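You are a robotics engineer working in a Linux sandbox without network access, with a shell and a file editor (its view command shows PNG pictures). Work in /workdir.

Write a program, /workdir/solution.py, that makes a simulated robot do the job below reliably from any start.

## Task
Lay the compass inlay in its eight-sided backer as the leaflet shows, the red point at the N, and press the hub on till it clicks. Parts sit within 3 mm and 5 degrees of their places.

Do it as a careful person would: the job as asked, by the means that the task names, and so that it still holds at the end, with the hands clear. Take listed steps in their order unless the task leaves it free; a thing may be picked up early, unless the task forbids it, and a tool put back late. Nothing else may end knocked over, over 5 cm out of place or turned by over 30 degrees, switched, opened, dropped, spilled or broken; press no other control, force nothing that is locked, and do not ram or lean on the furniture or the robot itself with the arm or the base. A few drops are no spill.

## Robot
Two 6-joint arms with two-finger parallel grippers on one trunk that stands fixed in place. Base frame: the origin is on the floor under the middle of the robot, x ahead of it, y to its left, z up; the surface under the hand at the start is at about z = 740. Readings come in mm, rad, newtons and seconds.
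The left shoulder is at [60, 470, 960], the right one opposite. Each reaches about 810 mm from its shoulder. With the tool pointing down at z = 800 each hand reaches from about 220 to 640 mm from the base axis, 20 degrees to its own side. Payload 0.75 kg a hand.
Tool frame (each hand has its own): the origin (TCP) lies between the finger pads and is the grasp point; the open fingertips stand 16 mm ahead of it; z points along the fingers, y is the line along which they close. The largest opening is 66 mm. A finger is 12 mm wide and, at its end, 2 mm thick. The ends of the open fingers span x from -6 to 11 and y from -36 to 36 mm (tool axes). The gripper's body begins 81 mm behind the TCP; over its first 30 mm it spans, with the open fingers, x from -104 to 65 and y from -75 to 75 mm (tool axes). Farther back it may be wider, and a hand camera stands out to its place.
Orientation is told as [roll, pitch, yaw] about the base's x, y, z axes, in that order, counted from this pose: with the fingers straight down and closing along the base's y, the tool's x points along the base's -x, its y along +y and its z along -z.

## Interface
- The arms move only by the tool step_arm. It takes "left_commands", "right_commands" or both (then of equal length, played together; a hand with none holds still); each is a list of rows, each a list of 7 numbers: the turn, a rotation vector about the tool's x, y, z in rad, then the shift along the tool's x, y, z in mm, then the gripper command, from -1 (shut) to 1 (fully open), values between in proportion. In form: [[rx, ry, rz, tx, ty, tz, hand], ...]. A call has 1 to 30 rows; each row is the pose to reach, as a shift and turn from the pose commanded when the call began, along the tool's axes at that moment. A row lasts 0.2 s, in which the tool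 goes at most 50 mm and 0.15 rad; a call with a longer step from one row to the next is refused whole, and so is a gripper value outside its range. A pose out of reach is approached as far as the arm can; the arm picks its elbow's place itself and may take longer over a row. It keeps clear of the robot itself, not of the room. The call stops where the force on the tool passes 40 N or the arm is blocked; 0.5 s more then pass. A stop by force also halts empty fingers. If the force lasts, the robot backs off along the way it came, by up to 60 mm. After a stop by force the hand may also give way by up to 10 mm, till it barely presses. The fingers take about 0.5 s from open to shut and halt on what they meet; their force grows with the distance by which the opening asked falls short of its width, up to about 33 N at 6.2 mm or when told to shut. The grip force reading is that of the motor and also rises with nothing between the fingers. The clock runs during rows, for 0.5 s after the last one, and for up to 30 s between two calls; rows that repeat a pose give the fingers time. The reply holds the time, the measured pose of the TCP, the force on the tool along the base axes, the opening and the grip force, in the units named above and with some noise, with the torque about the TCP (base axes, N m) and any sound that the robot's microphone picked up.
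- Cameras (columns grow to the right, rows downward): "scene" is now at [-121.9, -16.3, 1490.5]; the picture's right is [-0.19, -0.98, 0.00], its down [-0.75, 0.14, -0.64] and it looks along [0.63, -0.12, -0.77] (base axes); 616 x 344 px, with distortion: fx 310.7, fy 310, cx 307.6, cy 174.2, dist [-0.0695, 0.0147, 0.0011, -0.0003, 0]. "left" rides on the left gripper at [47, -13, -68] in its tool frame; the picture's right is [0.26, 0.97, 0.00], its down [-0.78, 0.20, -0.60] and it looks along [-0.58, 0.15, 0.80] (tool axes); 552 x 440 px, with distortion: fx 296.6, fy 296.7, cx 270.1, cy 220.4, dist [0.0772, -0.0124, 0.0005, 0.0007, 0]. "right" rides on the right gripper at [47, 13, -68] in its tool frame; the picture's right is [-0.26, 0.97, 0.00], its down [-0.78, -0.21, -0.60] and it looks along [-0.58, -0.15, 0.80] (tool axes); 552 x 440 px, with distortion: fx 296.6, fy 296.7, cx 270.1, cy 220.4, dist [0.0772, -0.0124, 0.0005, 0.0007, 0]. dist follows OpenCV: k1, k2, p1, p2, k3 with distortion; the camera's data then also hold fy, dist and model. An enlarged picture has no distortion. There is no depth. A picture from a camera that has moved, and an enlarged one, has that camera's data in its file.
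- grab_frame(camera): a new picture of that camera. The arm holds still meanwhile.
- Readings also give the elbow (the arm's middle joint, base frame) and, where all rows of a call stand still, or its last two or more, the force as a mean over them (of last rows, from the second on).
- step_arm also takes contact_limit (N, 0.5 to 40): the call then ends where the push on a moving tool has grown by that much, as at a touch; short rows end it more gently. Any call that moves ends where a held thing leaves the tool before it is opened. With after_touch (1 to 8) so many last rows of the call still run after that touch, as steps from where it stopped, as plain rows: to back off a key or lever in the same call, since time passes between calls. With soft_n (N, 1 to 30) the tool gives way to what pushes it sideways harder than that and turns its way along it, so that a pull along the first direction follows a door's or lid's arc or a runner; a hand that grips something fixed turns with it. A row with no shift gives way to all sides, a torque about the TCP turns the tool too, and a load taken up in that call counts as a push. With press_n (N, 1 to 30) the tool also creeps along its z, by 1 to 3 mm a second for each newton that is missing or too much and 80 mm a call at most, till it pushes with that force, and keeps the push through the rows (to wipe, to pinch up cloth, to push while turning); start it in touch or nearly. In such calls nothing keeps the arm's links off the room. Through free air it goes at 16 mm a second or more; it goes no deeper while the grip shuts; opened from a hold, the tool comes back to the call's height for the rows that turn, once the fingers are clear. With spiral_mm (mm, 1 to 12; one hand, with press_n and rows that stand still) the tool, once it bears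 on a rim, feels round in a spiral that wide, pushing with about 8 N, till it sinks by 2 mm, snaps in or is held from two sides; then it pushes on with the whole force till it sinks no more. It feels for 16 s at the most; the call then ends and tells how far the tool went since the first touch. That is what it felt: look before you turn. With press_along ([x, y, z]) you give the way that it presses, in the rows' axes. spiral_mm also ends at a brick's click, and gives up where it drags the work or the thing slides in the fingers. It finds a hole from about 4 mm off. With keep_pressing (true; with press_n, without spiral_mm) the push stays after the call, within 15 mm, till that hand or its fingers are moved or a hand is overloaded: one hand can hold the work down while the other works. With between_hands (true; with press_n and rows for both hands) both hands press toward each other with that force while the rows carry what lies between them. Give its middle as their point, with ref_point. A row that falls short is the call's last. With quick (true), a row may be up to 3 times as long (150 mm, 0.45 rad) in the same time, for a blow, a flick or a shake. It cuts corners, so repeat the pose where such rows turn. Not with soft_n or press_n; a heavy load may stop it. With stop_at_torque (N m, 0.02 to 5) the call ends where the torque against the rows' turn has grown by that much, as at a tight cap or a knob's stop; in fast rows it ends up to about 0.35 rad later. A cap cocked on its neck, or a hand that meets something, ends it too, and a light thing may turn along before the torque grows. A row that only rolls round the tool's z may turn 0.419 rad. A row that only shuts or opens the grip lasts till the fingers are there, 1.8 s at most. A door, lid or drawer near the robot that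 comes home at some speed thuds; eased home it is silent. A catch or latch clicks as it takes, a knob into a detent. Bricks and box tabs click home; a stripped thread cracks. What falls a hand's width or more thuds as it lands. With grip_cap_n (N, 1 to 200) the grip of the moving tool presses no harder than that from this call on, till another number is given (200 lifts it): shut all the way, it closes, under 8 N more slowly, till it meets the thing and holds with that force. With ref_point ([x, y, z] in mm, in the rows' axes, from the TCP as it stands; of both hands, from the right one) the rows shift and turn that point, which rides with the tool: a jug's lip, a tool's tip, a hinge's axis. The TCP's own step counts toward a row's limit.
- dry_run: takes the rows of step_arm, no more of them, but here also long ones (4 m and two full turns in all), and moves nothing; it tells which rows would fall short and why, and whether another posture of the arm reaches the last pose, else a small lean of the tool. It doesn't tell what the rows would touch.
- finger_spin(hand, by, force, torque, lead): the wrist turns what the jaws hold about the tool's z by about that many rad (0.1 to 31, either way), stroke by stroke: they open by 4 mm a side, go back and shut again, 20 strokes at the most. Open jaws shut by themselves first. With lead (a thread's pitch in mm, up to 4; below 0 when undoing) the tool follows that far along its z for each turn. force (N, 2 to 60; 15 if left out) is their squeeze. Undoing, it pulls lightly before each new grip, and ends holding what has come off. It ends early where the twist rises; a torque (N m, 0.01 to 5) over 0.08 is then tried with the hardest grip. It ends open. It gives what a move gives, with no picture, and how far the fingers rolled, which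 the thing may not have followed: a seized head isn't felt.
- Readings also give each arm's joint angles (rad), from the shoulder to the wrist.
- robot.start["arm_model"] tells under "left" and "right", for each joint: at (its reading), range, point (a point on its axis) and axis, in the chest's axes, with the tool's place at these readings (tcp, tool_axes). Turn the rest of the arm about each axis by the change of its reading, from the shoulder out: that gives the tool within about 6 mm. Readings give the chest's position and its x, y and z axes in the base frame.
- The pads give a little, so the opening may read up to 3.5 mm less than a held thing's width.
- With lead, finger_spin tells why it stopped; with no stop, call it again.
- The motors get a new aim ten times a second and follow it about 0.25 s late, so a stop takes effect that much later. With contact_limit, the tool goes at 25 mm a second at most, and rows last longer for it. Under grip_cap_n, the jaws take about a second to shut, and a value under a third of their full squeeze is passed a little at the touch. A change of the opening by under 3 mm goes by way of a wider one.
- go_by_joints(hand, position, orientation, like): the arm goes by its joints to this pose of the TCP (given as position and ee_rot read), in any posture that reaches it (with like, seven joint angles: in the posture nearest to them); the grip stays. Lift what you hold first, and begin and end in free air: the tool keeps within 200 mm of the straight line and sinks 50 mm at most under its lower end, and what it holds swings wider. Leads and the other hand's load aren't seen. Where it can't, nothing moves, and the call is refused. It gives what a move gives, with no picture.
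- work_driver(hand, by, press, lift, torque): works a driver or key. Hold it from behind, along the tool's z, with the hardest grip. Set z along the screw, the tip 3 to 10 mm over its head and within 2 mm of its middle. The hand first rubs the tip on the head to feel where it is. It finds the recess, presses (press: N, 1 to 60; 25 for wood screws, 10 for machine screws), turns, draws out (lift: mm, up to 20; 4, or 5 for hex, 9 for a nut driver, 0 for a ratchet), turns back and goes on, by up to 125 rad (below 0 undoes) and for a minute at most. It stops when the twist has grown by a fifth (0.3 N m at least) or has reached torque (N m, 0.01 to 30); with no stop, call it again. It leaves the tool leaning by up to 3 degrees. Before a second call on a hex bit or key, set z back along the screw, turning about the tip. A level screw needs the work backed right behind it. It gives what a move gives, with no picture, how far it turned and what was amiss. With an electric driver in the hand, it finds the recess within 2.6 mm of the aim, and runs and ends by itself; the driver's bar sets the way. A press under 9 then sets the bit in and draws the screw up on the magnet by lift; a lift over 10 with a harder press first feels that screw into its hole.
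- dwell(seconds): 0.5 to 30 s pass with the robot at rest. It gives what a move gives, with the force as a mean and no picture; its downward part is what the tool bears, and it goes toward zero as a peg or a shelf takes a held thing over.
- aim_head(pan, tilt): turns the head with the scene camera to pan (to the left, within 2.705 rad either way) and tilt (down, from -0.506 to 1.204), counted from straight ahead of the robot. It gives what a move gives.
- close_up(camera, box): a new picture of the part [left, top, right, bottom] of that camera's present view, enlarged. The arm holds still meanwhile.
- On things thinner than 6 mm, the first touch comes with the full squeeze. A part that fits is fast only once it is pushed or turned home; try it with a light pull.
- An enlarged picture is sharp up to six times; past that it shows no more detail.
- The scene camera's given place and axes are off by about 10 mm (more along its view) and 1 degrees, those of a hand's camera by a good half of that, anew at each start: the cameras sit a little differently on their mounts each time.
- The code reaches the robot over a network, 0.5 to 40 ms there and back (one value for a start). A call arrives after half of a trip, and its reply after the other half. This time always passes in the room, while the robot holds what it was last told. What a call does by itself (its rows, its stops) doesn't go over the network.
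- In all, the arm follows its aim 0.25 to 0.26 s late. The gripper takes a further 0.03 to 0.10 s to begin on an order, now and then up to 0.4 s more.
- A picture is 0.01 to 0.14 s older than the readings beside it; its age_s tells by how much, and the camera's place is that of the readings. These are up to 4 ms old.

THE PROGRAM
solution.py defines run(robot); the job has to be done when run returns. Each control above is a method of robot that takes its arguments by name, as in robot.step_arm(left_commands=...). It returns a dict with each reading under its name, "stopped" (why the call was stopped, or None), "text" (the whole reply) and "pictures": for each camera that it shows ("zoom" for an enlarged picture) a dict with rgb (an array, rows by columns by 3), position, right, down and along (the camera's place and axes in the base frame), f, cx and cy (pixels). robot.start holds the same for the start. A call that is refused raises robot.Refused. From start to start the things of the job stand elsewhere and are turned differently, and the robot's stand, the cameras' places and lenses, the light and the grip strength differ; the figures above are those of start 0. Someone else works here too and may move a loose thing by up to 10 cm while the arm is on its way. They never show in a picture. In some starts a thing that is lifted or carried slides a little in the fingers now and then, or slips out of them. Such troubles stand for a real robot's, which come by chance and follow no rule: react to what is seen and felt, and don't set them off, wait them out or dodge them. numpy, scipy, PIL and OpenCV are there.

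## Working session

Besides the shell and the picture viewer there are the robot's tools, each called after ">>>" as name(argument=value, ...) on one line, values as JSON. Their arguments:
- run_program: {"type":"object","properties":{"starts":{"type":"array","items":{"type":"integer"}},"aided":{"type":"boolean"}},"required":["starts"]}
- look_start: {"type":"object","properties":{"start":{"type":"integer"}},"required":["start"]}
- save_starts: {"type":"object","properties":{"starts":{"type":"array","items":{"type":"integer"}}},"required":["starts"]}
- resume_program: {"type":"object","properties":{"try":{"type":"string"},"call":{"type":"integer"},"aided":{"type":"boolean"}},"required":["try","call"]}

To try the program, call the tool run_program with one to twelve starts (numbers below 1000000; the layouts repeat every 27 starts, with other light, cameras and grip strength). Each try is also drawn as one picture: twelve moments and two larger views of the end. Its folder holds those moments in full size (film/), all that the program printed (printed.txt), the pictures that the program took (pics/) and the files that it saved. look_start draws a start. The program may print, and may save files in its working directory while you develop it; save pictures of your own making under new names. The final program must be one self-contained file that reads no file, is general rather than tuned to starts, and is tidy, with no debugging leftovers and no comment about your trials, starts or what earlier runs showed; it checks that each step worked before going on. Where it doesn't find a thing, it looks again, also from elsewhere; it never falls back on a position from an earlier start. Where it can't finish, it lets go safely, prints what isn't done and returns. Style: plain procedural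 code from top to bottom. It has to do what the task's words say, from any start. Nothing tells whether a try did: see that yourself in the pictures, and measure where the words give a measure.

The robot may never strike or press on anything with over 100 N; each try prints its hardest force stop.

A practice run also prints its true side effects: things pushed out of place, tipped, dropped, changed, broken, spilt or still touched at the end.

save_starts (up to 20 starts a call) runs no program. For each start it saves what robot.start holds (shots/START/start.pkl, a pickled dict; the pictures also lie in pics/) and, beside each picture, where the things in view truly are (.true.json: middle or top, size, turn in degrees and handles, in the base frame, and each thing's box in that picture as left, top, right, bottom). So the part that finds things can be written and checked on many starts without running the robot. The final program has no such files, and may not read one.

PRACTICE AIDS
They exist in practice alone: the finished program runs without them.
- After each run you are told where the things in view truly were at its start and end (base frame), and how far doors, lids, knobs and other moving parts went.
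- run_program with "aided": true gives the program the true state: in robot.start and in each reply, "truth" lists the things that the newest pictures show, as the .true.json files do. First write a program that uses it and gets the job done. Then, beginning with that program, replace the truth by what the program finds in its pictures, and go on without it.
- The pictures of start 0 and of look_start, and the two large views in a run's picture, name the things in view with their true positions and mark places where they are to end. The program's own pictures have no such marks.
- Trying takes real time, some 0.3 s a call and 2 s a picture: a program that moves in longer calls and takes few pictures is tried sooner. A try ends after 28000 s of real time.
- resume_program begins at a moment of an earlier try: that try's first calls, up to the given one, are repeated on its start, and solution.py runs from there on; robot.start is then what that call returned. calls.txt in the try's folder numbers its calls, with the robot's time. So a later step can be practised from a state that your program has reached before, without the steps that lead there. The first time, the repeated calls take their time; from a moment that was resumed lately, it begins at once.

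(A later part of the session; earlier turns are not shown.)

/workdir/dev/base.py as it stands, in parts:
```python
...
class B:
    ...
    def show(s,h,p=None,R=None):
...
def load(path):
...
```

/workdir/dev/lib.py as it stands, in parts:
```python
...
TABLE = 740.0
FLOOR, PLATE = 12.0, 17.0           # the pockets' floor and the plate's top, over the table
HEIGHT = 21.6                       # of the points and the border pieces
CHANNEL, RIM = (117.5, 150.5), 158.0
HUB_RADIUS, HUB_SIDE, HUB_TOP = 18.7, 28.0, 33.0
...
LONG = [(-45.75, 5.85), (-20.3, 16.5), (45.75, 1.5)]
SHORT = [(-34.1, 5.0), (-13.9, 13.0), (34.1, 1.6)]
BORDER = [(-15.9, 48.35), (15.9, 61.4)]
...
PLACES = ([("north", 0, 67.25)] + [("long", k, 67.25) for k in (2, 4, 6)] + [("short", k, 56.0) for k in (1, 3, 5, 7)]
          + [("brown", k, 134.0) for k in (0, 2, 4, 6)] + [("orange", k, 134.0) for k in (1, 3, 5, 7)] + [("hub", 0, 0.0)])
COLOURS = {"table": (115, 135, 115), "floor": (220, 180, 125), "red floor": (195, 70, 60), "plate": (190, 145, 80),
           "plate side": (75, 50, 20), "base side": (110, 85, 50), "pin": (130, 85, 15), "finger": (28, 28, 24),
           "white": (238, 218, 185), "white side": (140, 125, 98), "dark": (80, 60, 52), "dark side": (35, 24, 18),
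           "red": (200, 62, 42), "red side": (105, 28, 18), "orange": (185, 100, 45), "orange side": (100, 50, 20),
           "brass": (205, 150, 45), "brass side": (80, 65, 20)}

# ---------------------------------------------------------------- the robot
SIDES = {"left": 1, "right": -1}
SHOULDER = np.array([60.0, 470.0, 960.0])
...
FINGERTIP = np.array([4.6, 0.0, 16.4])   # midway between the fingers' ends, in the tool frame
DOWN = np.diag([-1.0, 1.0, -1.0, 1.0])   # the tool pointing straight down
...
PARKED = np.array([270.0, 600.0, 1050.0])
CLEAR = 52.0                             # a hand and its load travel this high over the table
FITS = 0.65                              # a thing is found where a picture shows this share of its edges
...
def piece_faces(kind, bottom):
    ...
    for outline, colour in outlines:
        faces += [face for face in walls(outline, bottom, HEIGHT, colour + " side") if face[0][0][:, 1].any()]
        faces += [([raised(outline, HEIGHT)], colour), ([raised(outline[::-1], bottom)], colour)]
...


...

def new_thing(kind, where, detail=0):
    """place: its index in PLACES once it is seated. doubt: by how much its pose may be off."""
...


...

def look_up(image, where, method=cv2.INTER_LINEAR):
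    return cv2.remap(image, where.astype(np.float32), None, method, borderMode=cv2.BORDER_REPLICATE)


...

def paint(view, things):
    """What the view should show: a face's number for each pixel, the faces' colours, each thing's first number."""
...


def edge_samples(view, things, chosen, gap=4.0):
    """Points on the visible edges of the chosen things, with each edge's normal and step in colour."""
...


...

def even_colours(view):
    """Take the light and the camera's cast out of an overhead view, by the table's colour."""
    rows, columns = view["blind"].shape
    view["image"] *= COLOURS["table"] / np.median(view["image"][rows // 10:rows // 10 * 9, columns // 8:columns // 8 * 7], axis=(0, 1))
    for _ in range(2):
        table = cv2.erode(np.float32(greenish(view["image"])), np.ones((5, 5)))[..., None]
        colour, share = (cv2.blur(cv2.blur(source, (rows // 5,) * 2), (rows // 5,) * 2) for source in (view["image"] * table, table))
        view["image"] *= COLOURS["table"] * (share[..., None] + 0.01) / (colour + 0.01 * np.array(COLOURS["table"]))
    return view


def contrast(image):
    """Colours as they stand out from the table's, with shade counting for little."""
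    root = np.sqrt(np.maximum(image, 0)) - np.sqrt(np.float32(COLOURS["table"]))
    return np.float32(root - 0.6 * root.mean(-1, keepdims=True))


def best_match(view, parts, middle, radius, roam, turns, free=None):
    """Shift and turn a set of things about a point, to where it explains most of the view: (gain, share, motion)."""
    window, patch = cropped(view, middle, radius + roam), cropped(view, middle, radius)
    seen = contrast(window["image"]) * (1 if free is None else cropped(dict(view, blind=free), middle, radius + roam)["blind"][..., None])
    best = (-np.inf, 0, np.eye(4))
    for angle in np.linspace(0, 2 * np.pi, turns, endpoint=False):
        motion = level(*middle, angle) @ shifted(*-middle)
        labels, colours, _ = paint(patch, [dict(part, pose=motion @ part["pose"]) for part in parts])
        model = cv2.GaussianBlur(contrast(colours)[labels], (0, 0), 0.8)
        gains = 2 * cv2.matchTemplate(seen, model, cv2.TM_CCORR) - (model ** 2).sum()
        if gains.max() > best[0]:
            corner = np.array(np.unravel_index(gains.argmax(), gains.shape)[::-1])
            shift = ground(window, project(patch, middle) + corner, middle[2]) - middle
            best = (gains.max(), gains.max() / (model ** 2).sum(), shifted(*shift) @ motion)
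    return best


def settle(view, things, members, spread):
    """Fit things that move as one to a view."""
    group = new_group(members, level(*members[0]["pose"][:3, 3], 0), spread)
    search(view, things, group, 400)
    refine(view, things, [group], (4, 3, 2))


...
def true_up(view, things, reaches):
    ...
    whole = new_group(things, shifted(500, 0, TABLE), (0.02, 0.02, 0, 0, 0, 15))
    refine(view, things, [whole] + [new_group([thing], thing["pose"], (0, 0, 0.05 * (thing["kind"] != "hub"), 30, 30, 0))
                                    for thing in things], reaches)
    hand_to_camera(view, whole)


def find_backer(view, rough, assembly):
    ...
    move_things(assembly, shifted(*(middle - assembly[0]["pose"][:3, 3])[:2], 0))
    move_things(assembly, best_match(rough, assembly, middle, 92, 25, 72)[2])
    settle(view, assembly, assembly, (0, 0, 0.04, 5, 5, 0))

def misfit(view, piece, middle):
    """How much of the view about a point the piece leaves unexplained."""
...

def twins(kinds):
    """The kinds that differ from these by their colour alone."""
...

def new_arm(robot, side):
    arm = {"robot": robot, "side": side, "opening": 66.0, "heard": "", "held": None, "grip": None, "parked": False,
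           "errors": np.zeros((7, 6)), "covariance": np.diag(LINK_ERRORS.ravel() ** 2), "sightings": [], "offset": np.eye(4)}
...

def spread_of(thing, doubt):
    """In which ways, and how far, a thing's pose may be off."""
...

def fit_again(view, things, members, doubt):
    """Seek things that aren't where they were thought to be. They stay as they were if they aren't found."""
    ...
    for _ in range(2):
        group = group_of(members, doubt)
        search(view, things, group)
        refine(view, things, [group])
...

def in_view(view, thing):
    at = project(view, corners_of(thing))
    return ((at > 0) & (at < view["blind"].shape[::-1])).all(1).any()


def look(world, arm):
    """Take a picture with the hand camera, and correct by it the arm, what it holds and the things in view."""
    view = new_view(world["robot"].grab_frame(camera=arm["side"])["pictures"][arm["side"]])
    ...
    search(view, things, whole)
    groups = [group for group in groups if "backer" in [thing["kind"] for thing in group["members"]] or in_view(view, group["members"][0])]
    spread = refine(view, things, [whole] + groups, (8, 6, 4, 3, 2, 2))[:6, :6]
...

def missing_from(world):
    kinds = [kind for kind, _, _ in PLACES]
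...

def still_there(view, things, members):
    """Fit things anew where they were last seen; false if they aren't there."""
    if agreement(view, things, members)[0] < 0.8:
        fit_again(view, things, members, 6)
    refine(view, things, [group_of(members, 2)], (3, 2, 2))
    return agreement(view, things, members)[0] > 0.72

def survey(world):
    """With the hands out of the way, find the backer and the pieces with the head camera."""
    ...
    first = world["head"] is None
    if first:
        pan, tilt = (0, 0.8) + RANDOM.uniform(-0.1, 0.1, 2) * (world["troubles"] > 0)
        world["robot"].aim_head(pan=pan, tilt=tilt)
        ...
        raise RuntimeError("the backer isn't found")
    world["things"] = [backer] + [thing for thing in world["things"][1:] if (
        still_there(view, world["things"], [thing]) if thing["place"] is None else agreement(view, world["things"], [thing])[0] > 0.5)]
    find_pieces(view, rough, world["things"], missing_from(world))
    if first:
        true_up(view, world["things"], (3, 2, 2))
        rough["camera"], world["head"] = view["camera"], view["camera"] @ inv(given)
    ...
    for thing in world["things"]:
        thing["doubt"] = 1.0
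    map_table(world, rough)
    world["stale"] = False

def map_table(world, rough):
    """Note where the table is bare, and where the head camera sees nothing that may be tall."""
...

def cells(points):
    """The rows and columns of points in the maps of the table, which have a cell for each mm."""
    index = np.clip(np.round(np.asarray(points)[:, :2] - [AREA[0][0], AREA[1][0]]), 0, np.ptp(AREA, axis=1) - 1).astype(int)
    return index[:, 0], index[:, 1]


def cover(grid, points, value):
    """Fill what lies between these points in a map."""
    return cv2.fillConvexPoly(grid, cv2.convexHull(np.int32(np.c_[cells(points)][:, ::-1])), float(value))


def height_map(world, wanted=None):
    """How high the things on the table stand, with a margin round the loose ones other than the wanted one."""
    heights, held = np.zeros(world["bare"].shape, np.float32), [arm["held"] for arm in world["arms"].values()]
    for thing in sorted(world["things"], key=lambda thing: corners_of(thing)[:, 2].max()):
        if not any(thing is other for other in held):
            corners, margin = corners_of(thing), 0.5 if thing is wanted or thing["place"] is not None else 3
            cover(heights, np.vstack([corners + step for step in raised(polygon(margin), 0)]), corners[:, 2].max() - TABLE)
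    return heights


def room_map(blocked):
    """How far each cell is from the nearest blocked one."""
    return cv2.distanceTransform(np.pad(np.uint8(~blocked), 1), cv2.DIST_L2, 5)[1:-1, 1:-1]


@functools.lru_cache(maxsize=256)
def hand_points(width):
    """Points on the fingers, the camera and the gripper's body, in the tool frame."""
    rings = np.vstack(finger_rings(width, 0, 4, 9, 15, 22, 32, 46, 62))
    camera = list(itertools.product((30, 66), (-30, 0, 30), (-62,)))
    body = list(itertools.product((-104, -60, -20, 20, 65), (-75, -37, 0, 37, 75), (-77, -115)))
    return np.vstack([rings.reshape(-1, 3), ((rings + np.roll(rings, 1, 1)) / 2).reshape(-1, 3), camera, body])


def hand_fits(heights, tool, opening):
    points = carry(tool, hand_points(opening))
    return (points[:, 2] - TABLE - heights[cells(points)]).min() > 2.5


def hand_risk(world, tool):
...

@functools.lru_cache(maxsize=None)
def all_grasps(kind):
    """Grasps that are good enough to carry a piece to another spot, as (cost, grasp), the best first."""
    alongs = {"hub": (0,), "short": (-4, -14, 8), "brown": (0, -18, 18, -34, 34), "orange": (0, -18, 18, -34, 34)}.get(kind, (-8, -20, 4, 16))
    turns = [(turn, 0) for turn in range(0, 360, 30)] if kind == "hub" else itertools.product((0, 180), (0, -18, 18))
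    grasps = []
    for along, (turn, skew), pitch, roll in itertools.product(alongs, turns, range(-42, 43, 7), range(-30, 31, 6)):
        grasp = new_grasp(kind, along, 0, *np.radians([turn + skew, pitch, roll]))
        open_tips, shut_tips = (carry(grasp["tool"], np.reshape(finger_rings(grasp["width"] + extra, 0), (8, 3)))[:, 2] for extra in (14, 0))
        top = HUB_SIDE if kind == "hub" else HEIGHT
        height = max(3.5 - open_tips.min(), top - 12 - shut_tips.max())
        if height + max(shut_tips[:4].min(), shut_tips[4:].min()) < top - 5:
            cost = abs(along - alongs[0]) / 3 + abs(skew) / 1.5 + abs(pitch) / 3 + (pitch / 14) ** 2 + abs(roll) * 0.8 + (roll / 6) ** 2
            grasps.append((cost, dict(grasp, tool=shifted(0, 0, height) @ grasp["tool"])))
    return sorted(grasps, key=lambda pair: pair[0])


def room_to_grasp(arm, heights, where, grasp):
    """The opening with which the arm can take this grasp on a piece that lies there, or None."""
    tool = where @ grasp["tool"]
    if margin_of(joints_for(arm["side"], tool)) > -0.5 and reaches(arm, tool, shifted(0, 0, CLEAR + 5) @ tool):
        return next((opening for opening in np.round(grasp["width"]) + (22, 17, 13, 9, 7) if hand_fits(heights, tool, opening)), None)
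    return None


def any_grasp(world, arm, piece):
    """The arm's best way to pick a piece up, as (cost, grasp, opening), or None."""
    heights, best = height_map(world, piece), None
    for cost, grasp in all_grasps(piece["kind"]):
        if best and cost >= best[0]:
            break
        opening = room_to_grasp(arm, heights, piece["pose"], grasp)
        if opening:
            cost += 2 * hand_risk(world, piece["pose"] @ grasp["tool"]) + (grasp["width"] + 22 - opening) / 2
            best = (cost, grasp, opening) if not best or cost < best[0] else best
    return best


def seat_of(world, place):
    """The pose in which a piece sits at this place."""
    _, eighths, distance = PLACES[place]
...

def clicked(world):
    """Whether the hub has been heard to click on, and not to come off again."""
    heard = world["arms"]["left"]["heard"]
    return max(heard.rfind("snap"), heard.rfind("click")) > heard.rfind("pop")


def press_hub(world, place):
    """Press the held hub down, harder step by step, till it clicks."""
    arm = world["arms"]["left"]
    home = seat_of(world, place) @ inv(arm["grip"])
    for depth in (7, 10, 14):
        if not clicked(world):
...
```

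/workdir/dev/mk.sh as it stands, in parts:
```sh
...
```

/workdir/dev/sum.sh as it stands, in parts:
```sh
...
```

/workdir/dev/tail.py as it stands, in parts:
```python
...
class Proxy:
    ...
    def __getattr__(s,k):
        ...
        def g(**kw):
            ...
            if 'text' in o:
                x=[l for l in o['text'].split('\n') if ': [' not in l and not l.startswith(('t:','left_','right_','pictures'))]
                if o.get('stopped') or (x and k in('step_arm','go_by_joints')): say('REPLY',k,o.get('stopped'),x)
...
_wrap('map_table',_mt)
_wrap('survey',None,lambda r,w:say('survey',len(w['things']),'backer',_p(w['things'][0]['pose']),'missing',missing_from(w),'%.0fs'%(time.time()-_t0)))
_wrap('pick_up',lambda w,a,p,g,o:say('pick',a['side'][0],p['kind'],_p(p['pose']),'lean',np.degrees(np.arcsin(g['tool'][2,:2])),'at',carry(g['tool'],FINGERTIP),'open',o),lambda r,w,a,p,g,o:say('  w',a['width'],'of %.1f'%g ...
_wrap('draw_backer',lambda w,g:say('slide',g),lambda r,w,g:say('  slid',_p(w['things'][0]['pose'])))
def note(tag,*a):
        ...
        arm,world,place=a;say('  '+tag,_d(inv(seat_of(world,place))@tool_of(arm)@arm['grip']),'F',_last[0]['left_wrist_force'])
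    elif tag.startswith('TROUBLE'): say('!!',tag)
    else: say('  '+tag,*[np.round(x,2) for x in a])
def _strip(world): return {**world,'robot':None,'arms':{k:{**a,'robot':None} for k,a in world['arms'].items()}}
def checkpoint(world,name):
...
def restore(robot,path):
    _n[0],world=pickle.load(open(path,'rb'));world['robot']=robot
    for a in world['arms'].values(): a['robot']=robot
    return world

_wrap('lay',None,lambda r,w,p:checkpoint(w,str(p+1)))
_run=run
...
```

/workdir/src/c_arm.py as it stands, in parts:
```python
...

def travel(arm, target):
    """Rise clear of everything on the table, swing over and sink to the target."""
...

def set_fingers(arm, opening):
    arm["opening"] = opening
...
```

View /workdir/pics/a.png

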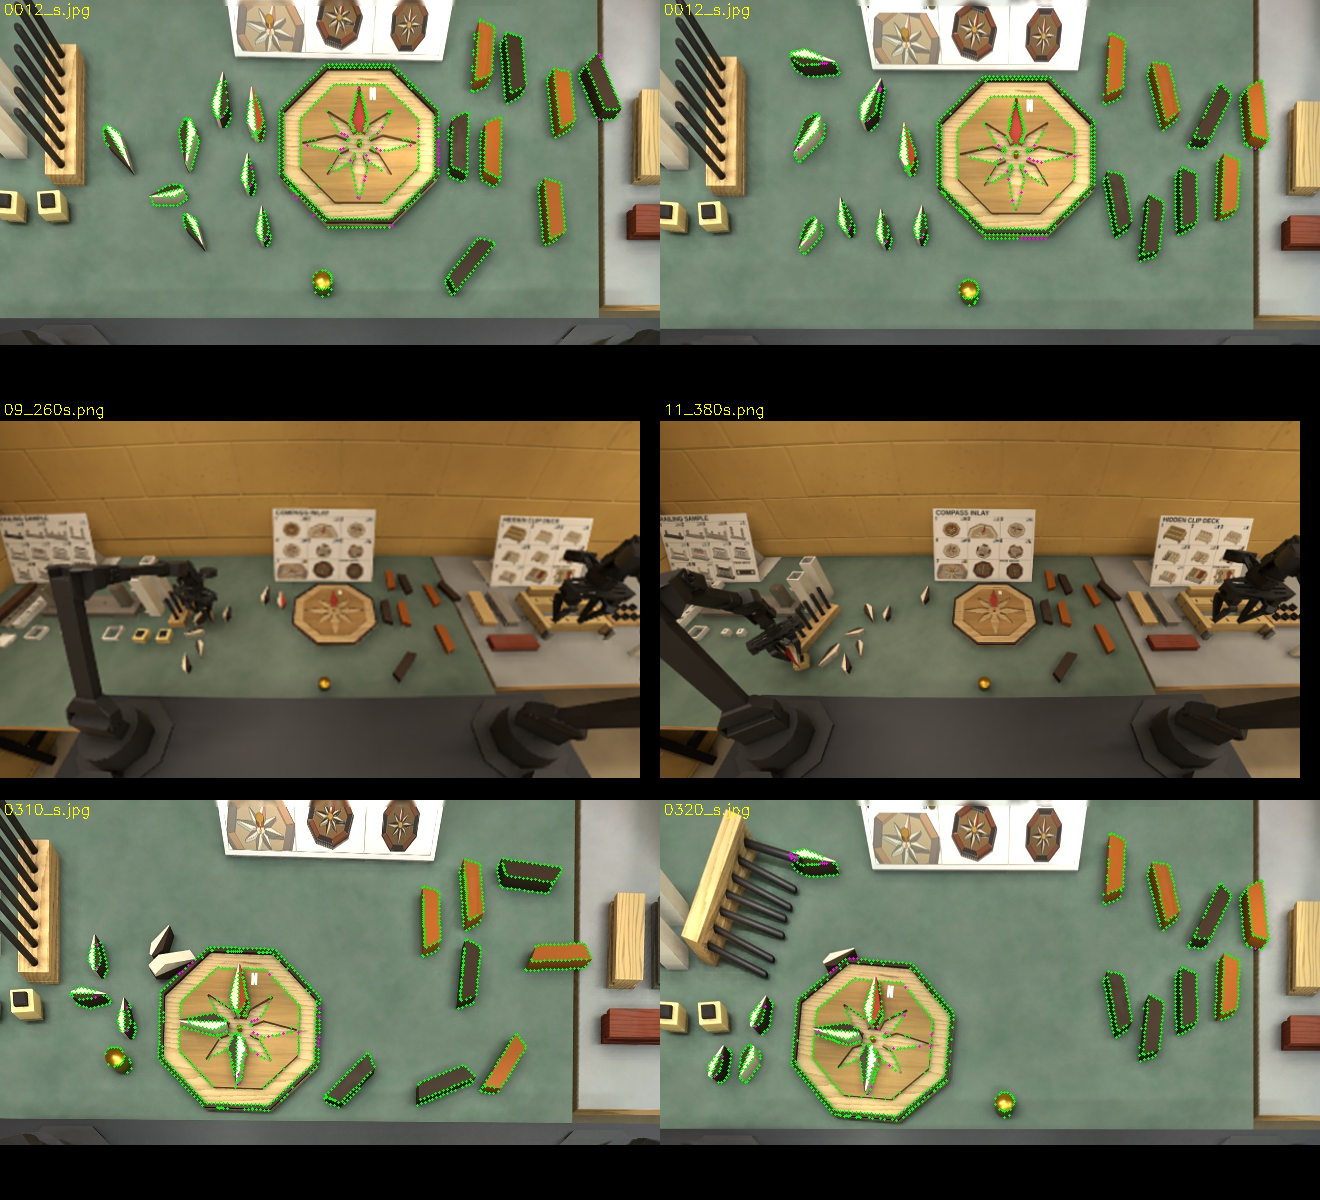

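```bash
cd /workdir; cat dev/t_survey.py | head -40; ls shots | head -30 | tr '\n' ' '; ls shots/0 shots/0/pics; sh dev/sum.sh 019_start5 0 150 | grep -v "stops so far" | grep "pick\|put\|TROUB\|slid\|drawn\|survey"
```

```text
from dbg import *
ims=[]
for s in map(int,sys.argv[1:]):
    log,rec,st=pickle.load(open(f'/workdir/runs/012_start{s}/log.pkl','rb'))
    views=[new_view(l['pic']) for l in log if l['cam']=='scene']
    t0=time.time()
    view=even_colours(mosaic(views,1.));rough=even_colours(mosaic(views,2.))
    B=new_thing('backer',level(0,0,TABLE,0));find_backer(view,rough,[B]);true_up(view,[B],(8,6,4,3,2));rough['camera']=view['camera']
    things=[B];find_pieces(view,rough,things,[p[0] for p in PLACES]);true_up(view,things,(3,2,2))
    T=true_things(json.load(open(f'/workdir/shots/{s}/pics/000_scene.true.json'))['things'])
    pairs=[(min([t for t in things if t['kind']==u['kind']],key=lambda t:norm(t['pose'][:3,3]-u['pose'][:3,3])),u) for u in T]
    a=np.array([p[0]['pose'][:2,3] for p in pairs])@[1,1j];b=np.array([p[1]['pose'][:2,3] for p in pairs])@[1,1j]
    k=((b-b.mean())*(a-a.mean()).conj()).sum();r=k/abs(k);e=(a-a.mean())*r+b.mean()-b
    print(s,len(things),'%.1fs'%(time.time()-t0),twist(B['pose'])[2:5],'agree %.2f min %.2f'%(agreement(view,things,B)[0],min(agreement(view,things,t,2)[0] for t in things)),'shift',np.round(a.mean()-b.mean()),'rot %.2f scale %.4f'%(np.degrees(np.angle(r)),abs(k)/(abs(a-a.mean())**2).sum()),'err rms %.1f max %.1f'%(np.sqrt((abs(e)**2).mean()),abs(e).max()),'yaw %.1f'%max(abs(np.degrees(wrap(yaw_of(t['pose'])+np.angle(r)-yaw_of(u['pose'])))) for t,u in pairs))
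    t=b.mean()-a.mean()*r;G=level(t.real,t.imag,0,np.angle(r))
    pickle.dump((things,G,view['camera']),open(f'/workdir/runs/012_start{s}/map.pkl','wb'))
    ims.append(draw(view,things,.6))
mont(ims,2,'/workdir/pics/a.png')
0 1 10 11 12 13 14 15 16 17 18 19 2 3 4 5 6 7 8 9 shots/0:
pics
start.pkl

shots/0/pics:
000_left.json
000_left.png
000_left.true.json
000_right.json
000_right.png
000_right.true.json
000_scene.json
000_scene.png
000_scene.true.json
[12] survey 18 backer [556 -52 0 0] missing [] 51s
[38] pick l hub [278 43 0 0] lean [0. 0.] at [ 0. 0. 16.] open 59.0
[44] put [254. -28.] 0.0
[48] pick l short [408 216 0 4] lean [0. 0.] at [-4. 0. 9.6] open 46.0
[54] put [534. 336.] -22.5
[58] pick l short [415 139 0 -5] lean [0. 0.] at [-4. 0. 9.6] open 46.0
[64] put [478. 392.] 0.0
[68] pick l short [432 294 0 11] lean [0. 0.] at [-4. 0. 9.6] open 46.0
[74] put [408. 434.] 22.5
[78] pick l north [571 167 0 6] lean [-7. 0.] at [-8. 0. 9.] open 52.0
[85] put [576. 434.] -22.5
[89] slide [384. 172.]
[95] drawn 7.5 [ 167.9 -219.2 -1. ] [-170.9 221.8 0. ]
[97] !! TROUBLE stopped in row 1 (left hand): the force on the tool passed its limit at 40 N (the readings are from after the stop); the commanded pos
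[111] survey 17 backer [382 163 0 -3] missing ['short'] 299s
[111] pick l short [394 367 0 151] lean [0. 0.] at [-4. 0. 9.6] open 46.0
[118] put [338. 490.] 157.5
[122] pick l short [409 435 0 23] lean [0. 0.] at [-4. 0. 9.6] open 46.0
[130] put [436. 462.] -22.5
[135] pick l short [476 392 0 0] lean [0. 0.] at [-4. 0. 9.6] open 46.0
[141] put [338. 546.] -22.5
[145] slide [388. 248.]
[150] drawn 7.3 [ -9. -66.9 0.2] [ 7. 86.4 0. ]
```

```bash
cd /workdir; awk -F'[][]' '$2>=89 && $2<=100' runs/019_start5/log.txt | cut -c1-260; sed -n 89,100p runs/019_start5/calls.txt | tr '\n' ';'; python3 dev/mont.py 2 0.9 runs/019_start5/dbg/0111_s.jpg runs/019_start5/dbg/0165_s.jpg
```

```text
[89] slide [384. 172.]
[91]   look l found 1 stale off [ 0.  -0.   0.1] [-0.4  0.4 -0.1]
[92]   rim [ 0.4 -0.6  0.4]
[93]   rim w 7.5 [-0.  -0.2  0.4]
[95]   drawn 7.5 [ 167.9 -219.2   -1. ] [-170.9  221.8    0. ]
[96]   eased 7.6 [ 168.  -219.2   -0.8]
[97] REPLY step_arm stopped in row 1 (left hand): the force on the tool passed its limit at 40 N (the readings are from after the stop); the commanded pose is now the measured one ['stops so far: 1, the hardest at 40 N', 'stopped in row 1 (left hand): the forc
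[97] !! TROUBLE stopped in row 1 (left hand): the force on the tool passed its limit at 40 N (the readings are from after the stop); the commanded pose is now the measured one
[98] REPLY step_arm None ['stops so far: 1, the hardest at 40 N']
[99] REPLY step_arm None ['stops so far: 1, the hardest at 40 N']
[100] REPLY step_arm None ['stops so far: 1, the hardest at 40 N']
89 229.3 s step_arm;90 235.2 s step_arm;91 235.2 s grab_frame;92 238.2 s step_arm;93 239.6 s step_arm;94 246.3 s step_arm;95 249.6 s step_arm;96 251.2 s step_arm;97 252.0 s step_arm;98 253.2 s step_arm;99 255.2 s step_arm;100 255.9 s step_arm;
```

View /workdir/pics/a.png

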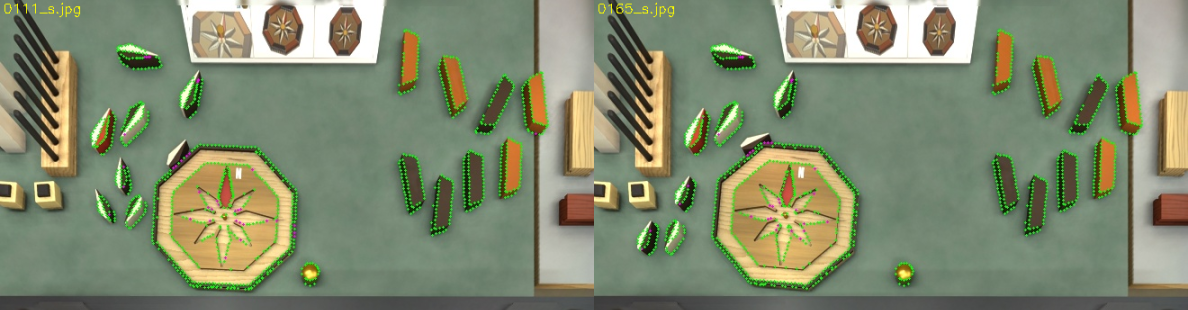

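```bash
cd /workdir; cp -r src src_v1; python3 - <<'E'
def sub(s,a,b):
    assert a in s,a
    return s.replace(a,b)
def between(s,a,b,new):
    i=s.index(a);j=s.index(b,i) if b else len(s)
    return s[:i]+new+s[j:]
# ---------------- geometry
s=open('src/a_geometry.py').read()
s=between(s,'COLOURS = {','# ---------------------------------------------------------------- the robot','''BORDERS = ("brown", "orange")
GREEN = np.float32([115, 135, 115])  # the table
# Each colour as it looks on a face that is turned up, and on one that is turned to the side.
COLOURS = {"floor": ((220, 180, 125), (110, 85, 50)), "red floor": ((195, 70, 60), (195, 70, 60)),
           "plate": ((190, 145, 80), (75, 50, 20)), "pin": ((130, 85, 15), (130, 85, 15)),
           "white": ((238, 218, 185), (140, 125, 98)), "dark": ((80, 60, 52), (35, 24, 18)),
           "red": ((200, 62, 42), (105, 28, 18)), "orange": ((185, 100, 45), (100, 50, 20)),
           "brass": ((205, 150, 45), (80, 65, 20)), "finger": ((28, 28, 24), (28, 28, 24))}

''')
for a,b in (('"base side"','"floor"'),('"plate side"','"plate"'),('"dark side"','"dark"'),('"brass side"','"brass"'),('colour + " side"','colour')): s=sub(s,a,b)
s=sub(s,'''def new_thing(kind''','''@functools.lru_cache(maxsize=None)
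def edge_points(kind):
    """Points close together along all edges of a piece."""
    form = shape(kind)
    return np.vstack([np.linspace(start, end, 2 + int(norm(end - start) / 3)) for start, end in zip(form["starts"], form["ends"])])


@functools.lru_cache(maxsize=None)
def stances(kind):
    """The poses in which a piece can lie on a floor, upright first: along x, and otherwise so that it tips towards +y."""
    if kind in BORDERS:
        axes = [((1, 0, 0), (0, 0, 1)), ((0, 0, -1), (1, 0, 0)), ((0, 0, -1), (-1, 0, 0))]
    else:
        flank = (0, 1) if kind == "hub" else (0.23, 0.97)
        axes = [((0, 1, 0), (0, 0, 1)), ((0, 0, -1), (-flank[0], flank[1], 0)), ((0, 0, -1), (-flank[0], -flank[1], 0)), ((0, -1, 0), (0, 0, -1))]
    middle, result = ({"north": -8, "long": -8, "short": -3}.get(kind, 0), 0, HEIGHT / 2), []
    for across, up in unit(np.array(axes, float)):
        turn = pose(Rotation.from_matrix([np.cross(across, up), across, up]).as_rotvec())
        result.append(shifted(*-carry(turn, middle)[:2], -carry(turn, edge_points(kind))[:, 2].min()) @ turn)
    return result


def stance_of(piece):
    """The number of the stance that is nearest to how the piece lies."""
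    return int(np.argmax([stance[2, :3] @ piece["pose"][2, :3] for stance in stances(piece["kind"])]))


def base_of(piece):
    """The frame, level if the piece lies flat, in which it has its stance."""
    return piece["pose"] @ inv(stances(piece["kind"])[stance_of(piece)])


def flattened(piece):
    """The piece's pose, laid flat on the table."""
    base = base_of(piece)
    return level(*base[:2, 3], TABLE, yaw_of(base)) @ inv(base) @ piece["pose"]


def lies_flat(thing):
    return thing["kind"] == "backer" or abs(flattened(thing) - thing["pose"]).max() < 0.01


def new_thing(kind''')
open('src/a_geometry.py','w').write(s)

# ---------------- vision
s=open('src/b_vision.py').read()
s=between(s,'def paint(','def edge_samples','''def far_to_near(things, eye):
    """The order in which things cover each other."""
    middles = np.array([corners_of(thing).mean(0) for thing in things]).reshape(-1, 3)
    depths = norm(middles - eye, axis=1) - 2 * middles[:, 2]
    if things and things[0]["kind"] == "backer":
        outward = (middles - middles[0])[:, :2]
        depths[0] = 1e4
        depths[(norm(outward, axis=1) > RIM) & ((outward * (eye - middles)[:, :2]).sum(1) < 0)] += 1e5
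    return np.argsort(-depths)


def colours_of(thing):
    form = shape_of(thing)
    upward = np.clip(np.round(2 * form["normals"] @ thing["pose"][2, :3]) / 2, 0, 1)[:, None]
    return np.float32(upward * form["colours"][:, 0] + (1 - upward) * form["colours"][:, 1])


def paint(view, things):
    """What the view should show: a face's number for each pixel, the faces' colours, each thing's first number."""
    labels, back = np.zeros(view["blind"].shape, np.int32), inv(view["camera"])
    firsts = np.cumsum([1] + [len(shape_of(thing)["faces"]) for thing in things])
    for index in far_to_near(things, view["camera"][:3, 3]):
        form, seen = shape_of(things[index]), back @ things[index]["pose"]
        if in_view(view, things[index]):
            for face in np.flatnonzero(((inv(seen)[:3, 3] - form["anchors"]) * form["normals"]).sum(1) > 0):
                loops = [np.maximum(carry(seen, loop), (-1e5, -1e5, 3)) for loop in form["faces"][face][0]]
                fill(labels, [pixels(view["lens"], loop) for loop in loops], int(firsts[index] + face))
    return labels, np.vstack([GREEN] + [colours_of(thing) for thing in things]), firsts


''')
s=sub(s,'''def look_up(''','''def in_view(view, thing):
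    seen = carry(inv(view["camera"]), corners_of(thing))
    at = pixels(view["lens"], seen[seen[:, 2] > 3])
    return len(at) > 0 and (at.max(0) > 0).all() and (at.min(0) < view["blind"].shape[::-1]).all()


def look_up(''')
open('src/b_vision.py','w').write(s)

# ---------------- survey
s=open('src/d_survey.py').read()
s=between(s,'def even_colours','def settle','''def even_colours(view):
    """Take the light and the camera's cast out of an overhead view, by the table's colour."""
    image, size = view["image"], (len(view["blind"]) // 5,) * 2
    red, green, blue = cv2.split(image[::4, ::4][~view["blind"][::4, ::4]][None])
    image *= GREEN / np.median(image[::4, ::4][~view["blind"][::4, ::4]][(green / (red + 1) > np.median(green / (red + 1)))[0]], axis=0)
    for _ in range(2):
        table = cv2.erode(np.float32(greenish(image)), np.ones((5, 5)))[..., None]
        colour, share = (cv2.blur(cv2.blur(source, size), size) for source in (image * table, table))
        image *= GREEN * (share[..., None] + 0.01) / (colour + 0.01 * GREEN)
    return view


def contrast(image):
    """Colours as they stand out from the table's, with shade counting for little."""
    root = np.sqrt(np.maximum(image, 0)) - np.sqrt(GREEN)
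    return np.float32(root - 0.6 * root.mean(-1, keepdims=True))


def oddness(view, things):
    """For each pixel, by how much it differs from what these things would show."""
    labels, colours, _ = paint(view, things)
    return ((contrast(view["image"]) - cv2.GaussianBlur(contrast(colours)[labels], (0, 0), 0.8)) ** 2).sum(2) * ~view["blind"]


def best_match(view, odd, parts, middle, roam, turns):
    """Shift and turn things about a point, to where they explain most of what is odd in the view: (gain, motion)."""
    radius = 92 if parts[0]["kind"] == "backer" else 42
    window, patch = cropped(view, middle, radius + roam), cropped(view, middle, radius)
    seen = contrast(window["image"]) * ~window["blind"][..., None]
    seen = np.dstack([2 * seen, cropped(dict(view, image=odd), middle, radius + roam)["image"] - (seen ** 2).sum(2)])
    best = (-np.inf, np.eye(4))
    for angle in np.linspace(0, 2 * np.pi, turns, endpoint=False):
        motion = level(*middle, angle) @ shifted(*-middle)
        labels, colours, _ = paint(patch, [dict(part, pose=motion @ part["pose"]) for part in parts])
        model = cv2.GaussianBlur(np.dstack([contrast(colours)[labels], np.float32(labels > 0)]), (0, 0), 0.8)
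        gains = cv2.matchTemplate(seen, model, cv2.TM_CCORR) - (model[..., :3] ** 2).sum()
        if gains.max() > best[0]:
            corner = np.array(np.unravel_index(gains.argmax(), gains.shape)[::-1])
            best = (gains.max(), shifted(*(ground(window, project(patch, middle) + corner, middle[2]) - middle)) @ motion)
    return best


''')
s=sub(s,'''    red, green, blue = cv2.split(image[::4, ::4][~view["blind"][::4, ::4]][None])
    image *= GREEN / np.median(image[::4, ::4][~view["blind"][::4, ::4]][(green / (red + 1) > np.median(green / (red + 1)))[0]], axis=0)
''','''    some = image[~view["blind"]][::7]
    greenness = some[:, 1] / (some[:, 0] + 1)
    image *= GREEN / np.median(some[greenness >= np.median(greenness)], axis=0)
''')
s=sub(s,'level(*members[0]["pose"][:3, 3], 0), spread)','shifted(*corners_of(members[0]).mean(0)), spread)')
s=sub(s,'''[new_group([thing], thing["pose"], (0, 0, 0.05 * (thing["kind"] != "hub"), 30, 30, 0))
                                    for thing in things]''','''[new_group([thing], shifted(*thing["pose"][:3, 3]), (0, 0, 0.05, 30, 30, 0)) for thing in things]''')
s=sub(s,'best_match(rough, assembly, middle, 92, 25, 72)[2]','best_match(rough, oddness(rough, []), assembly, middle, 25, 72)[1]')
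s=between(s,'def misfit','def twins','''def cells(points):
    """The rows and columns of points in the maps of the table, which have a cell for each mm."""
    index = np.clip(np.round(np.asarray(points)[:, :2] - [AREA[0][0], AREA[1][0]]), 0, np.ptp(AREA, axis=1) - 1).astype(int)
    return index[:, 0], index[:, 1]


def empty_map():
    return np.zeros(np.ptp(AREA, axis=1).astype(int), np.float32)


def cover(grid, points, value):
    """Fill what lies between these points in a map."""
    return cv2.fillConvexPoly(grid, cv2.convexHull(np.int32(np.c_[cells(points)][:, ::-1])), float(value))


def height_map(things, margin=0.5):
    """How high these things stand over the table, each grown by a margin."""
    heights = empty_map()
    for corners in sorted((corners_of(thing) for thing in things), key=lambda points: points[:, 2].max()):
        corners = corners[corners[:, 2] != TABLE + 20] if len(corners) > 500 else corners
        cover(heights, np.vstack([corners + step for step in raised(polygon(margin), 0)]), corners[:, 2].max() - TABLE)
    return heights


def come_to_rest(view, heights, piece):
    """Slide a piece along the view's line of sight, to where it lies on what is under it."""
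    points = carry(piece["pose"], edge_points(piece["kind"]))
    ray = view["camera"][:3, 3] - points.mean(0)
    for rise in TABLE - points[:, 2].min() + np.arange(0, 45):
        moved = points + rise * ray / ray[2]
        if np.mean(moved[:, 2] - TABLE < heights[cells(moved)] - 4) < 0.01:
            break
    piece["pose"] = shifted(*(rise * ray / ray[2])) @ piece["pose"]
    if tilt_of(base_of(piece)) < 0.09 and moved[:, 2].min() < TABLE + 0.5:
        piece["pose"] = flattened(piece)


def identify(view, rough, things, at, kinds, tumbled):
    """The piece of one of these kinds that shows about a pixel of the rough view, or None. Unless tumbled, it lies upright."""
    heights = cv2.erode(height_map(things), np.ones((5, 5)))
    support = heights[cells([ground(rough, at, TABLE + PLATE + HEIGHT)])][0] * tumbled
    middle, odd, guesses = ground(rough, at, TABLE + support + HEIGHT / 2), oddness(rough, things), []
    for kind in kinds:
        for stance in stances(kind)[:None if tumbled else 1]:
            start = new_thing(kind, shifted(*middle[:2], TABLE + support) @ stance)
            gain, motion = best_match(rough, odd, [start], middle, 24, 1 if kind == "hub" and stance[2, 2] > 0.9 else 36)
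            guesses.append((gain, new_thing(kind, motion @ start["pose"])))
    guesses = sorted(guesses, key=lambda guess: -guess[0])[:6]
    pieces = [piece for gain, piece in guesses if gain > max(300, 0.6 * guesses[0][0])]
    pieces += [new_thing(piece["kind"], piece["pose"] @ level(0, 0, 0, np.pi)) for piece in pieces if piece["kind"] in BORDERS and stance_of(piece) == 0]
    near, fits = cropped(view, middle, 130), []
    for piece in pieces:
        settle(near, things + [piece], [piece], (0, 0, 0.06, 3, 3, 0))
        for tipped in range(1 + tumbled):
            if tipped:
                piece = dict(piece)
                settle(near, things + [piece], [piece], (0.2, 0.2, 0.1, 4, 4, 0))
            if tumbled:
                come_to_rest(view, heights, piece)
            share, count = agreement(near, things + [piece], [piece])
            if share > (0.7 if tumbled else 0.8) and count > 25:
                fits.append((oddness(near, things + [piece]).sum() + 1500 * (1 - share) + 200 * tipped, piece))
    best = min(fits, key=lambda fit: fit[0], default=(np.inf, None))
    return best[1] if best[0] < oddness(near, things).sum() else None


def shown(view, things, margin):
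    """Where in a view the things show, and so many pixels around them."""
    return cv2.dilate(np.uint8(paint(view, things)[0] > 0), np.ones((2 * margin + 1,) * 2)) > 0


def missing_from(things):
    kinds = [kind for kind, _, _ in PLACES]
    for thing in things[1:]:
        kinds.remove(thing["kind"])
    return kinds


def find_pieces(view, rough, things, tumbled):
    """Add to things those of the missing pieces that account for what else stands out in the view."""
    table = cv2.morphologyEx(np.uint8(greenish(rough["image"])), cv2.MORPH_OPEN, np.ones((3, 3)))
    surface = cv2.morphologyEx(table, cv2.MORPH_OPEN, np.ones((15, 15))) | shown(rough, things[:1], 0)
    untried = cv2.fillConvexPoly(np.zeros_like(table), cv2.convexHull(cv2.findNonZero(surface)), 1) & ~rough["blind"]
    alone = cv2.blur(np.float32(table | shown(rough, things, 3)), (41, 41))
    for _ in range(12 if tumbled else 60):
        odd = cv2.blur(oddness(rough, things), (3, 3)) > 2 if tumbled else False
        depth = cv2.distanceTransform(np.uint8(untried & np.where(shown(rough, things, 2), odd, 1 - table)), cv2.DIST_L2, 3)
        promise = np.minimum(depth, 8) * (depth > 3.2) * alone ** 2
        wanted = missing_from(things)
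        if promise.max() < 0.5 or not wanted:
            break
        at = np.unravel_index(promise.argmax(), depth.shape)[::-1]
        piece = identify(view, rough, things, at, sorted(set(wanted) | (set() if tumbled else twins(wanted))), tumbled)
        cv2.circle(untried, tuple(map(int, at)), 12, 0, -1)
        if piece is not None and piece["kind"] in wanted:
            things.append(piece)


''')
s=sub(s,'''        corners = corners[corners[:, 2] != TABLE + 20] if len(corners) > 500 else corners
''','')
open('src/d_survey.py','w').write(s)

s=open('src/e_hand.py').read()
s=between(s,'def spread_of','def fit_again','''def group_of(members, doubt, flat=False):
    """A piece, or the backer with what sits in it, whose pose may be off by about so much."""
    first = members[0]
    turn, tipping = doubt / (150 if first["kind"] == "backer" else 40), not (flat or lies_flat(first))
    return new_group(members, shifted(*corners_of(first).mean(0)), (turn * tipping, turn * tipping, turn, doubt, doubt, doubt * tipping))


''')
s=sub(s,'def fit_again(view, things, members, doubt):','def fit_again(view, things, members, doubt, flat=False):')
s=sub(s,'        group = group_of(members, doubt)\n','        group = group_of(members, doubt, flat)\n')
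s=between(s,'def in_view','def look(','')
s=sub(s,'''if "backer" in [thing["kind"] for thing in group["members"]] or in_view(view, group["members"][0])]''','''if in_view(view, group["members"][0])]''')
s=sub(s,'def new_arm(robot, side):\n    arm = {"robot": robot,','def new_arm(world, side):\n    robot = world["robot"]\n    arm = {"world": world, "robot": robot,')
open('src/e_hand.py','w').write(s)

s=open('src/f_world.py').read()
s=between(s,'def missing_from','def still_there','')
s=sub(s,'fit_again(view, things, members, 6)','fit_again(view, things, members, 6, True)')
s=sub(s,'group_of(members, 2)','group_of(members, 2, True)')
s=between(s,'    world["things"] = [backer] +','    if first:\n        true_up(view, world','''    world["things"] = [backer] + [thing for thing in world["things"][1:] if (
        still_there(view, world["things"], [thing]) if thing["place"] is None else stays_seated(world, view, thing))]
    for tumbled in (False, True):
        find_pieces(view, rough, world["things"], tumbled)
''')
s=sub(s,'''def survey(world):''','''def clicked(world):
    """Whether the hub has been heard to click on, and not to come off again."""
    heard = world["arms"]["left"]["heard"]
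    return max(heard.rfind("snap"), heard.rfind("click")) > heard.rfind("pop")


def stays_seated(world, view, piece):
    return clicked(world) if piece["kind"] == "hub" else agreement(view, world["things"], [piece])[0] > 0.45


def survey(world):''')
s=sub(s,'''        thing["doubt"] = 1.0
''','''        thing["doubt"] = 1.0 if thing["place"] is not None or lies_flat(thing) else 6.0
''')
s=between(s,'def map_table',None,'''def seek(world):
    """Look for missing pieces from elsewhere: with the hand cameras, from high over the table."""
    for arm, (x, y, yaw) in itertools.product(world["arms"].values(), ((470, 180, 0), (420, 330, -1.4), (480, 250, 1.2), (500, 200, 2.6))):
        if missing_from(world["things"]):
            take_turn(world, arm)
            arm["opening"], sign = 66.0, SIDES[arm["side"]]
            travel(arm, level(*(x, y * sign) + RANDOM.uniform(-25, 25, 2), TABLE + 190, yaw * sign) @ DOWN)
            seen = look(world, arm)
            view, rough = (even_colours(mosaic([seen], scale)) for scale in (1.0, 2.0))
            find_pieces(view, rough, world["things"], True)
    world["stale"], world["lost"] = False, len(missing_from(world["things"]))


def room_map(blocked):
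    """How far each cell is from the nearest blocked one."""
    return cv2.distanceTransform(np.uint8(~blocked), cv2.DIST_L2, 5)


def map_table(world, rough):
    """Note where the table is bare, and how far each pixel of the head camera is from things that may be tall."""
    bare = np.uint8(greenish(rough["image"]) | shown(rough, world["things"], 5))
    brightest, dimmest = rough["image"].max(2), rough["image"].min(2)
    grey = (brightest - dimmest < 0.2 * brightest) & (brightest > 85) & (brightest < 215)
    tall = ~(bare | cv2.morphologyEx(np.uint8(grey), cv2.MORPH_OPEN, np.ones((7, 7)))).astype(bool)
    tall[int(project(rough, (STAND + 15, 0, TABLE))[1]):] = False
    tall = cv2.morphologyEx(np.uint8(tall), cv2.MORPH_OPEN, np.ones((2, 2)))
    tall = cv2.morphologyEx(cv2.morphologyEx(tall, cv2.MORPH_CLOSE, np.ones((9, 9))), cv2.MORPH_OPEN, np.ones((9, 9))) > 0
    x, y = np.meshgrid(*(np.arange(*span) for span in AREA), indexing="ij")
    at = project(rough, np.stack([x, y, np.full(x.shape, TABLE)], -1))
    world["bare"] = look_up(cv2.morphologyEx(bare, cv2.MORPH_CLOSE, np.ones((3, 3))), at, cv2.INTER_NEAREST) > 0
    world["room"] = dict(rough, image=2 * np.minimum(room_map(tall), 100) - 2 * room_map(~tall))


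def heights_round(world, piece):
    """How high the stand and the things on the table are, with a wider margin round the other loose pieces."""
    held = [arm["held"] for arm in world["arms"].values()]
    known = assembly_of(world) + [piece] * (not any(piece is other for other in held))
    heights = np.maximum(height_map(known), height_map([other for other in loose_in(world) if other is not piece], 3))
    heights[:int(STAND - AREA[0][0])] = 90
    return heights


@functools.lru_cache(maxsize=256)
def hand_points(width):
    """Points on the fingers, the camera, the gripper's body and the wrist, in the tool frame."""
    rings = np.vstack(finger_rings(width, 0, 4, 9, 15, 22, 32, 46, 62))
    camera = list(itertools.product((30, 66), (-30, 0, 30), (-62,)))
    body = list(itertools.product((-104, -60, -20, 20, 65), (-75, -37, 0, 37, 75), (-77, -115)))
    wrist = list(itertools.product((-50, 50), (-50, 50), (-160, -200)))
    return np.vstack([rings.reshape(-1, 3), ((rings + np.roll(rings, 1, 1)) / 2).reshape(-1, 3), camera, body, wrist])


def hand_fits(heights, tool, opening):
    points = carry(tool, hand_points(opening))
    return (points[:, 2] - TABLE - heights[cells(points)]).min() > 2.5


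def hand_room(world, tool):
    """How far the hand is from where the head camera can't rule out something tall; below 0 if it is in there."""
    points = carry(tool, hand_points(66))
    rooms = [look_up(world["room"]["image"], project(world["room"], where)[None])[0] for where in (points, raised(points[:, :2], TABLE))]
    return np.max(rooms + [points[:, 2] - TABLE - 220], axis=0).min()


def take_turn(world, arm):
    """Only one hand at a time is over the table."""
    for other in world["arms"].values():
        if other is not arm and not other["parked"]:
            park(other)
    arm["parked"] = False


''')
open('src/f_world.py','w').write(s)
s=open('src/a_geometry.py').read()
s=sub(s,'CLEAR = 52.0 ','STAND = 228.0                            # the robot\'s stand reaches this far ahead\nCLEAR = 52.0 ')
open('src/a_geometry.py','w').write(s)

# ---------------- travel
s=open('src/c_arm.py').read()
s=between(s,'def travel(','def set_fingers','''def swing(arm, start, goal):
    """The tool's poses on a way by the joints, with its height changing evenly."""
    ends = tool_of(arm, start), tool_of(arm, goal)
    rows = 3 + int(max(norm((goal - start) * (17, 14, 12, 8, 8, 8)), norm((ends[1] - ends[0])[:3, 3]) / 30) * 1.25)
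    shares, heights = np.linspace(0, 1, rows + 1)[1:], [lowest_point(arm, end) for end in ends]
    shares = 0.6 * shares + 0.4 * shares ** 2 * (3 - 2 * shares)
    tools = [tool_of(arm, start + (goal - start) * share) for share in shares]
    return [shifted(0, 0, np.interp(share, (0, 1), heights) - lowest_point(arm, tool)) @ tool for share, tool in zip(shares, tools)]


def clear_route(arm, over):
    """A way to this pose that keeps off tall things: the direct one, else the best by a point further in or higher up."""
    start, goal, routes = arm["joints"], joints_to(arm, over), []
    enough = min(20, *(hand_room(arm["world"], end) - 2 for end in (tool_of(arm), over)))
    detours = [[]]
    for (x, y, z), spin in itertools.product(((380, 340, 0), (300, 420, 0), (480, 280, 0), (420, 360, 200)), (start[5], goal[5])):
        point = lifted(arm, level(x, y * SIDES[arm["side"]], TABLE, 0) @ DOWN, CLEAR + 10 + z)
        detours.append([np.r_[joints_to(arm, point)[:5], spin]])
    for detour in detours:
        stops = [start, *detour, goal]
        route = [tool for leg in zip(stops, stops[1:]) for tool in swing(arm, *leg)]
        routes.append((sum(max(0, enough - hand_room(arm["world"], tool)) for tool in route), route))
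        if routes[-1][0] == 0:
            break
    note("route", len(routes), enough, [r[0] for r in routes]) if len(routes) > 1 or enough < 10 else None
    return min(routes, key=lambda pair: pair[0])[1]


def travel(arm, target):
    """Rise clear of everything on the table, swing over and sink to the target."""
    if lowest_point(arm, tool_of(arm)) < TABLE + CLEAR - 6:
        glide(arm, lifted(arm, tool_of(arm), CLEAR), pace=10)
    arm["offset"] = np.eye(4)
    over = lifted(arm, target, CLEAR)
    sinking = np.linspace(over, target, 2 + int((over - target)[2, 3] / 10))[1:]
    follow(arm, [joints_to(arm, tool) for tool in [*clear_route(arm, over), *sinking]])


''')
open('src/c_arm.py','w').write(s)
E
cat > src/g_handling.py <<'E'
# ---------------------------------------------------------------- picking up and putting down
def slice_of(kind, stance, along):
    """The points of a piece in this stance that lie beside a finger so far along it."""
    points = carry(stances(kind)[stance], edge_points(kind))
    return points[abs(points[:, 0] - along) < 6]


def new_grasp(kind, stance, along, height, turn, pitch=0.0, roll=0.0):
    """The tool's pose in a piece's frame, with the fingertips so far along it and so high, and the width there."""
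    across = slice_of(kind, stance, along)[:, 1]
    tool = level(along, (across.min() + across.max()) / 2, height, turn) @ pose((0, pitch, 0)) @ pose((roll, 0, 0))
    return {"tool": inv(stances(kind)[stance]) @ tool @ DOWN @ shifted(*-FINGERTIP), "width": np.ptp(across)}


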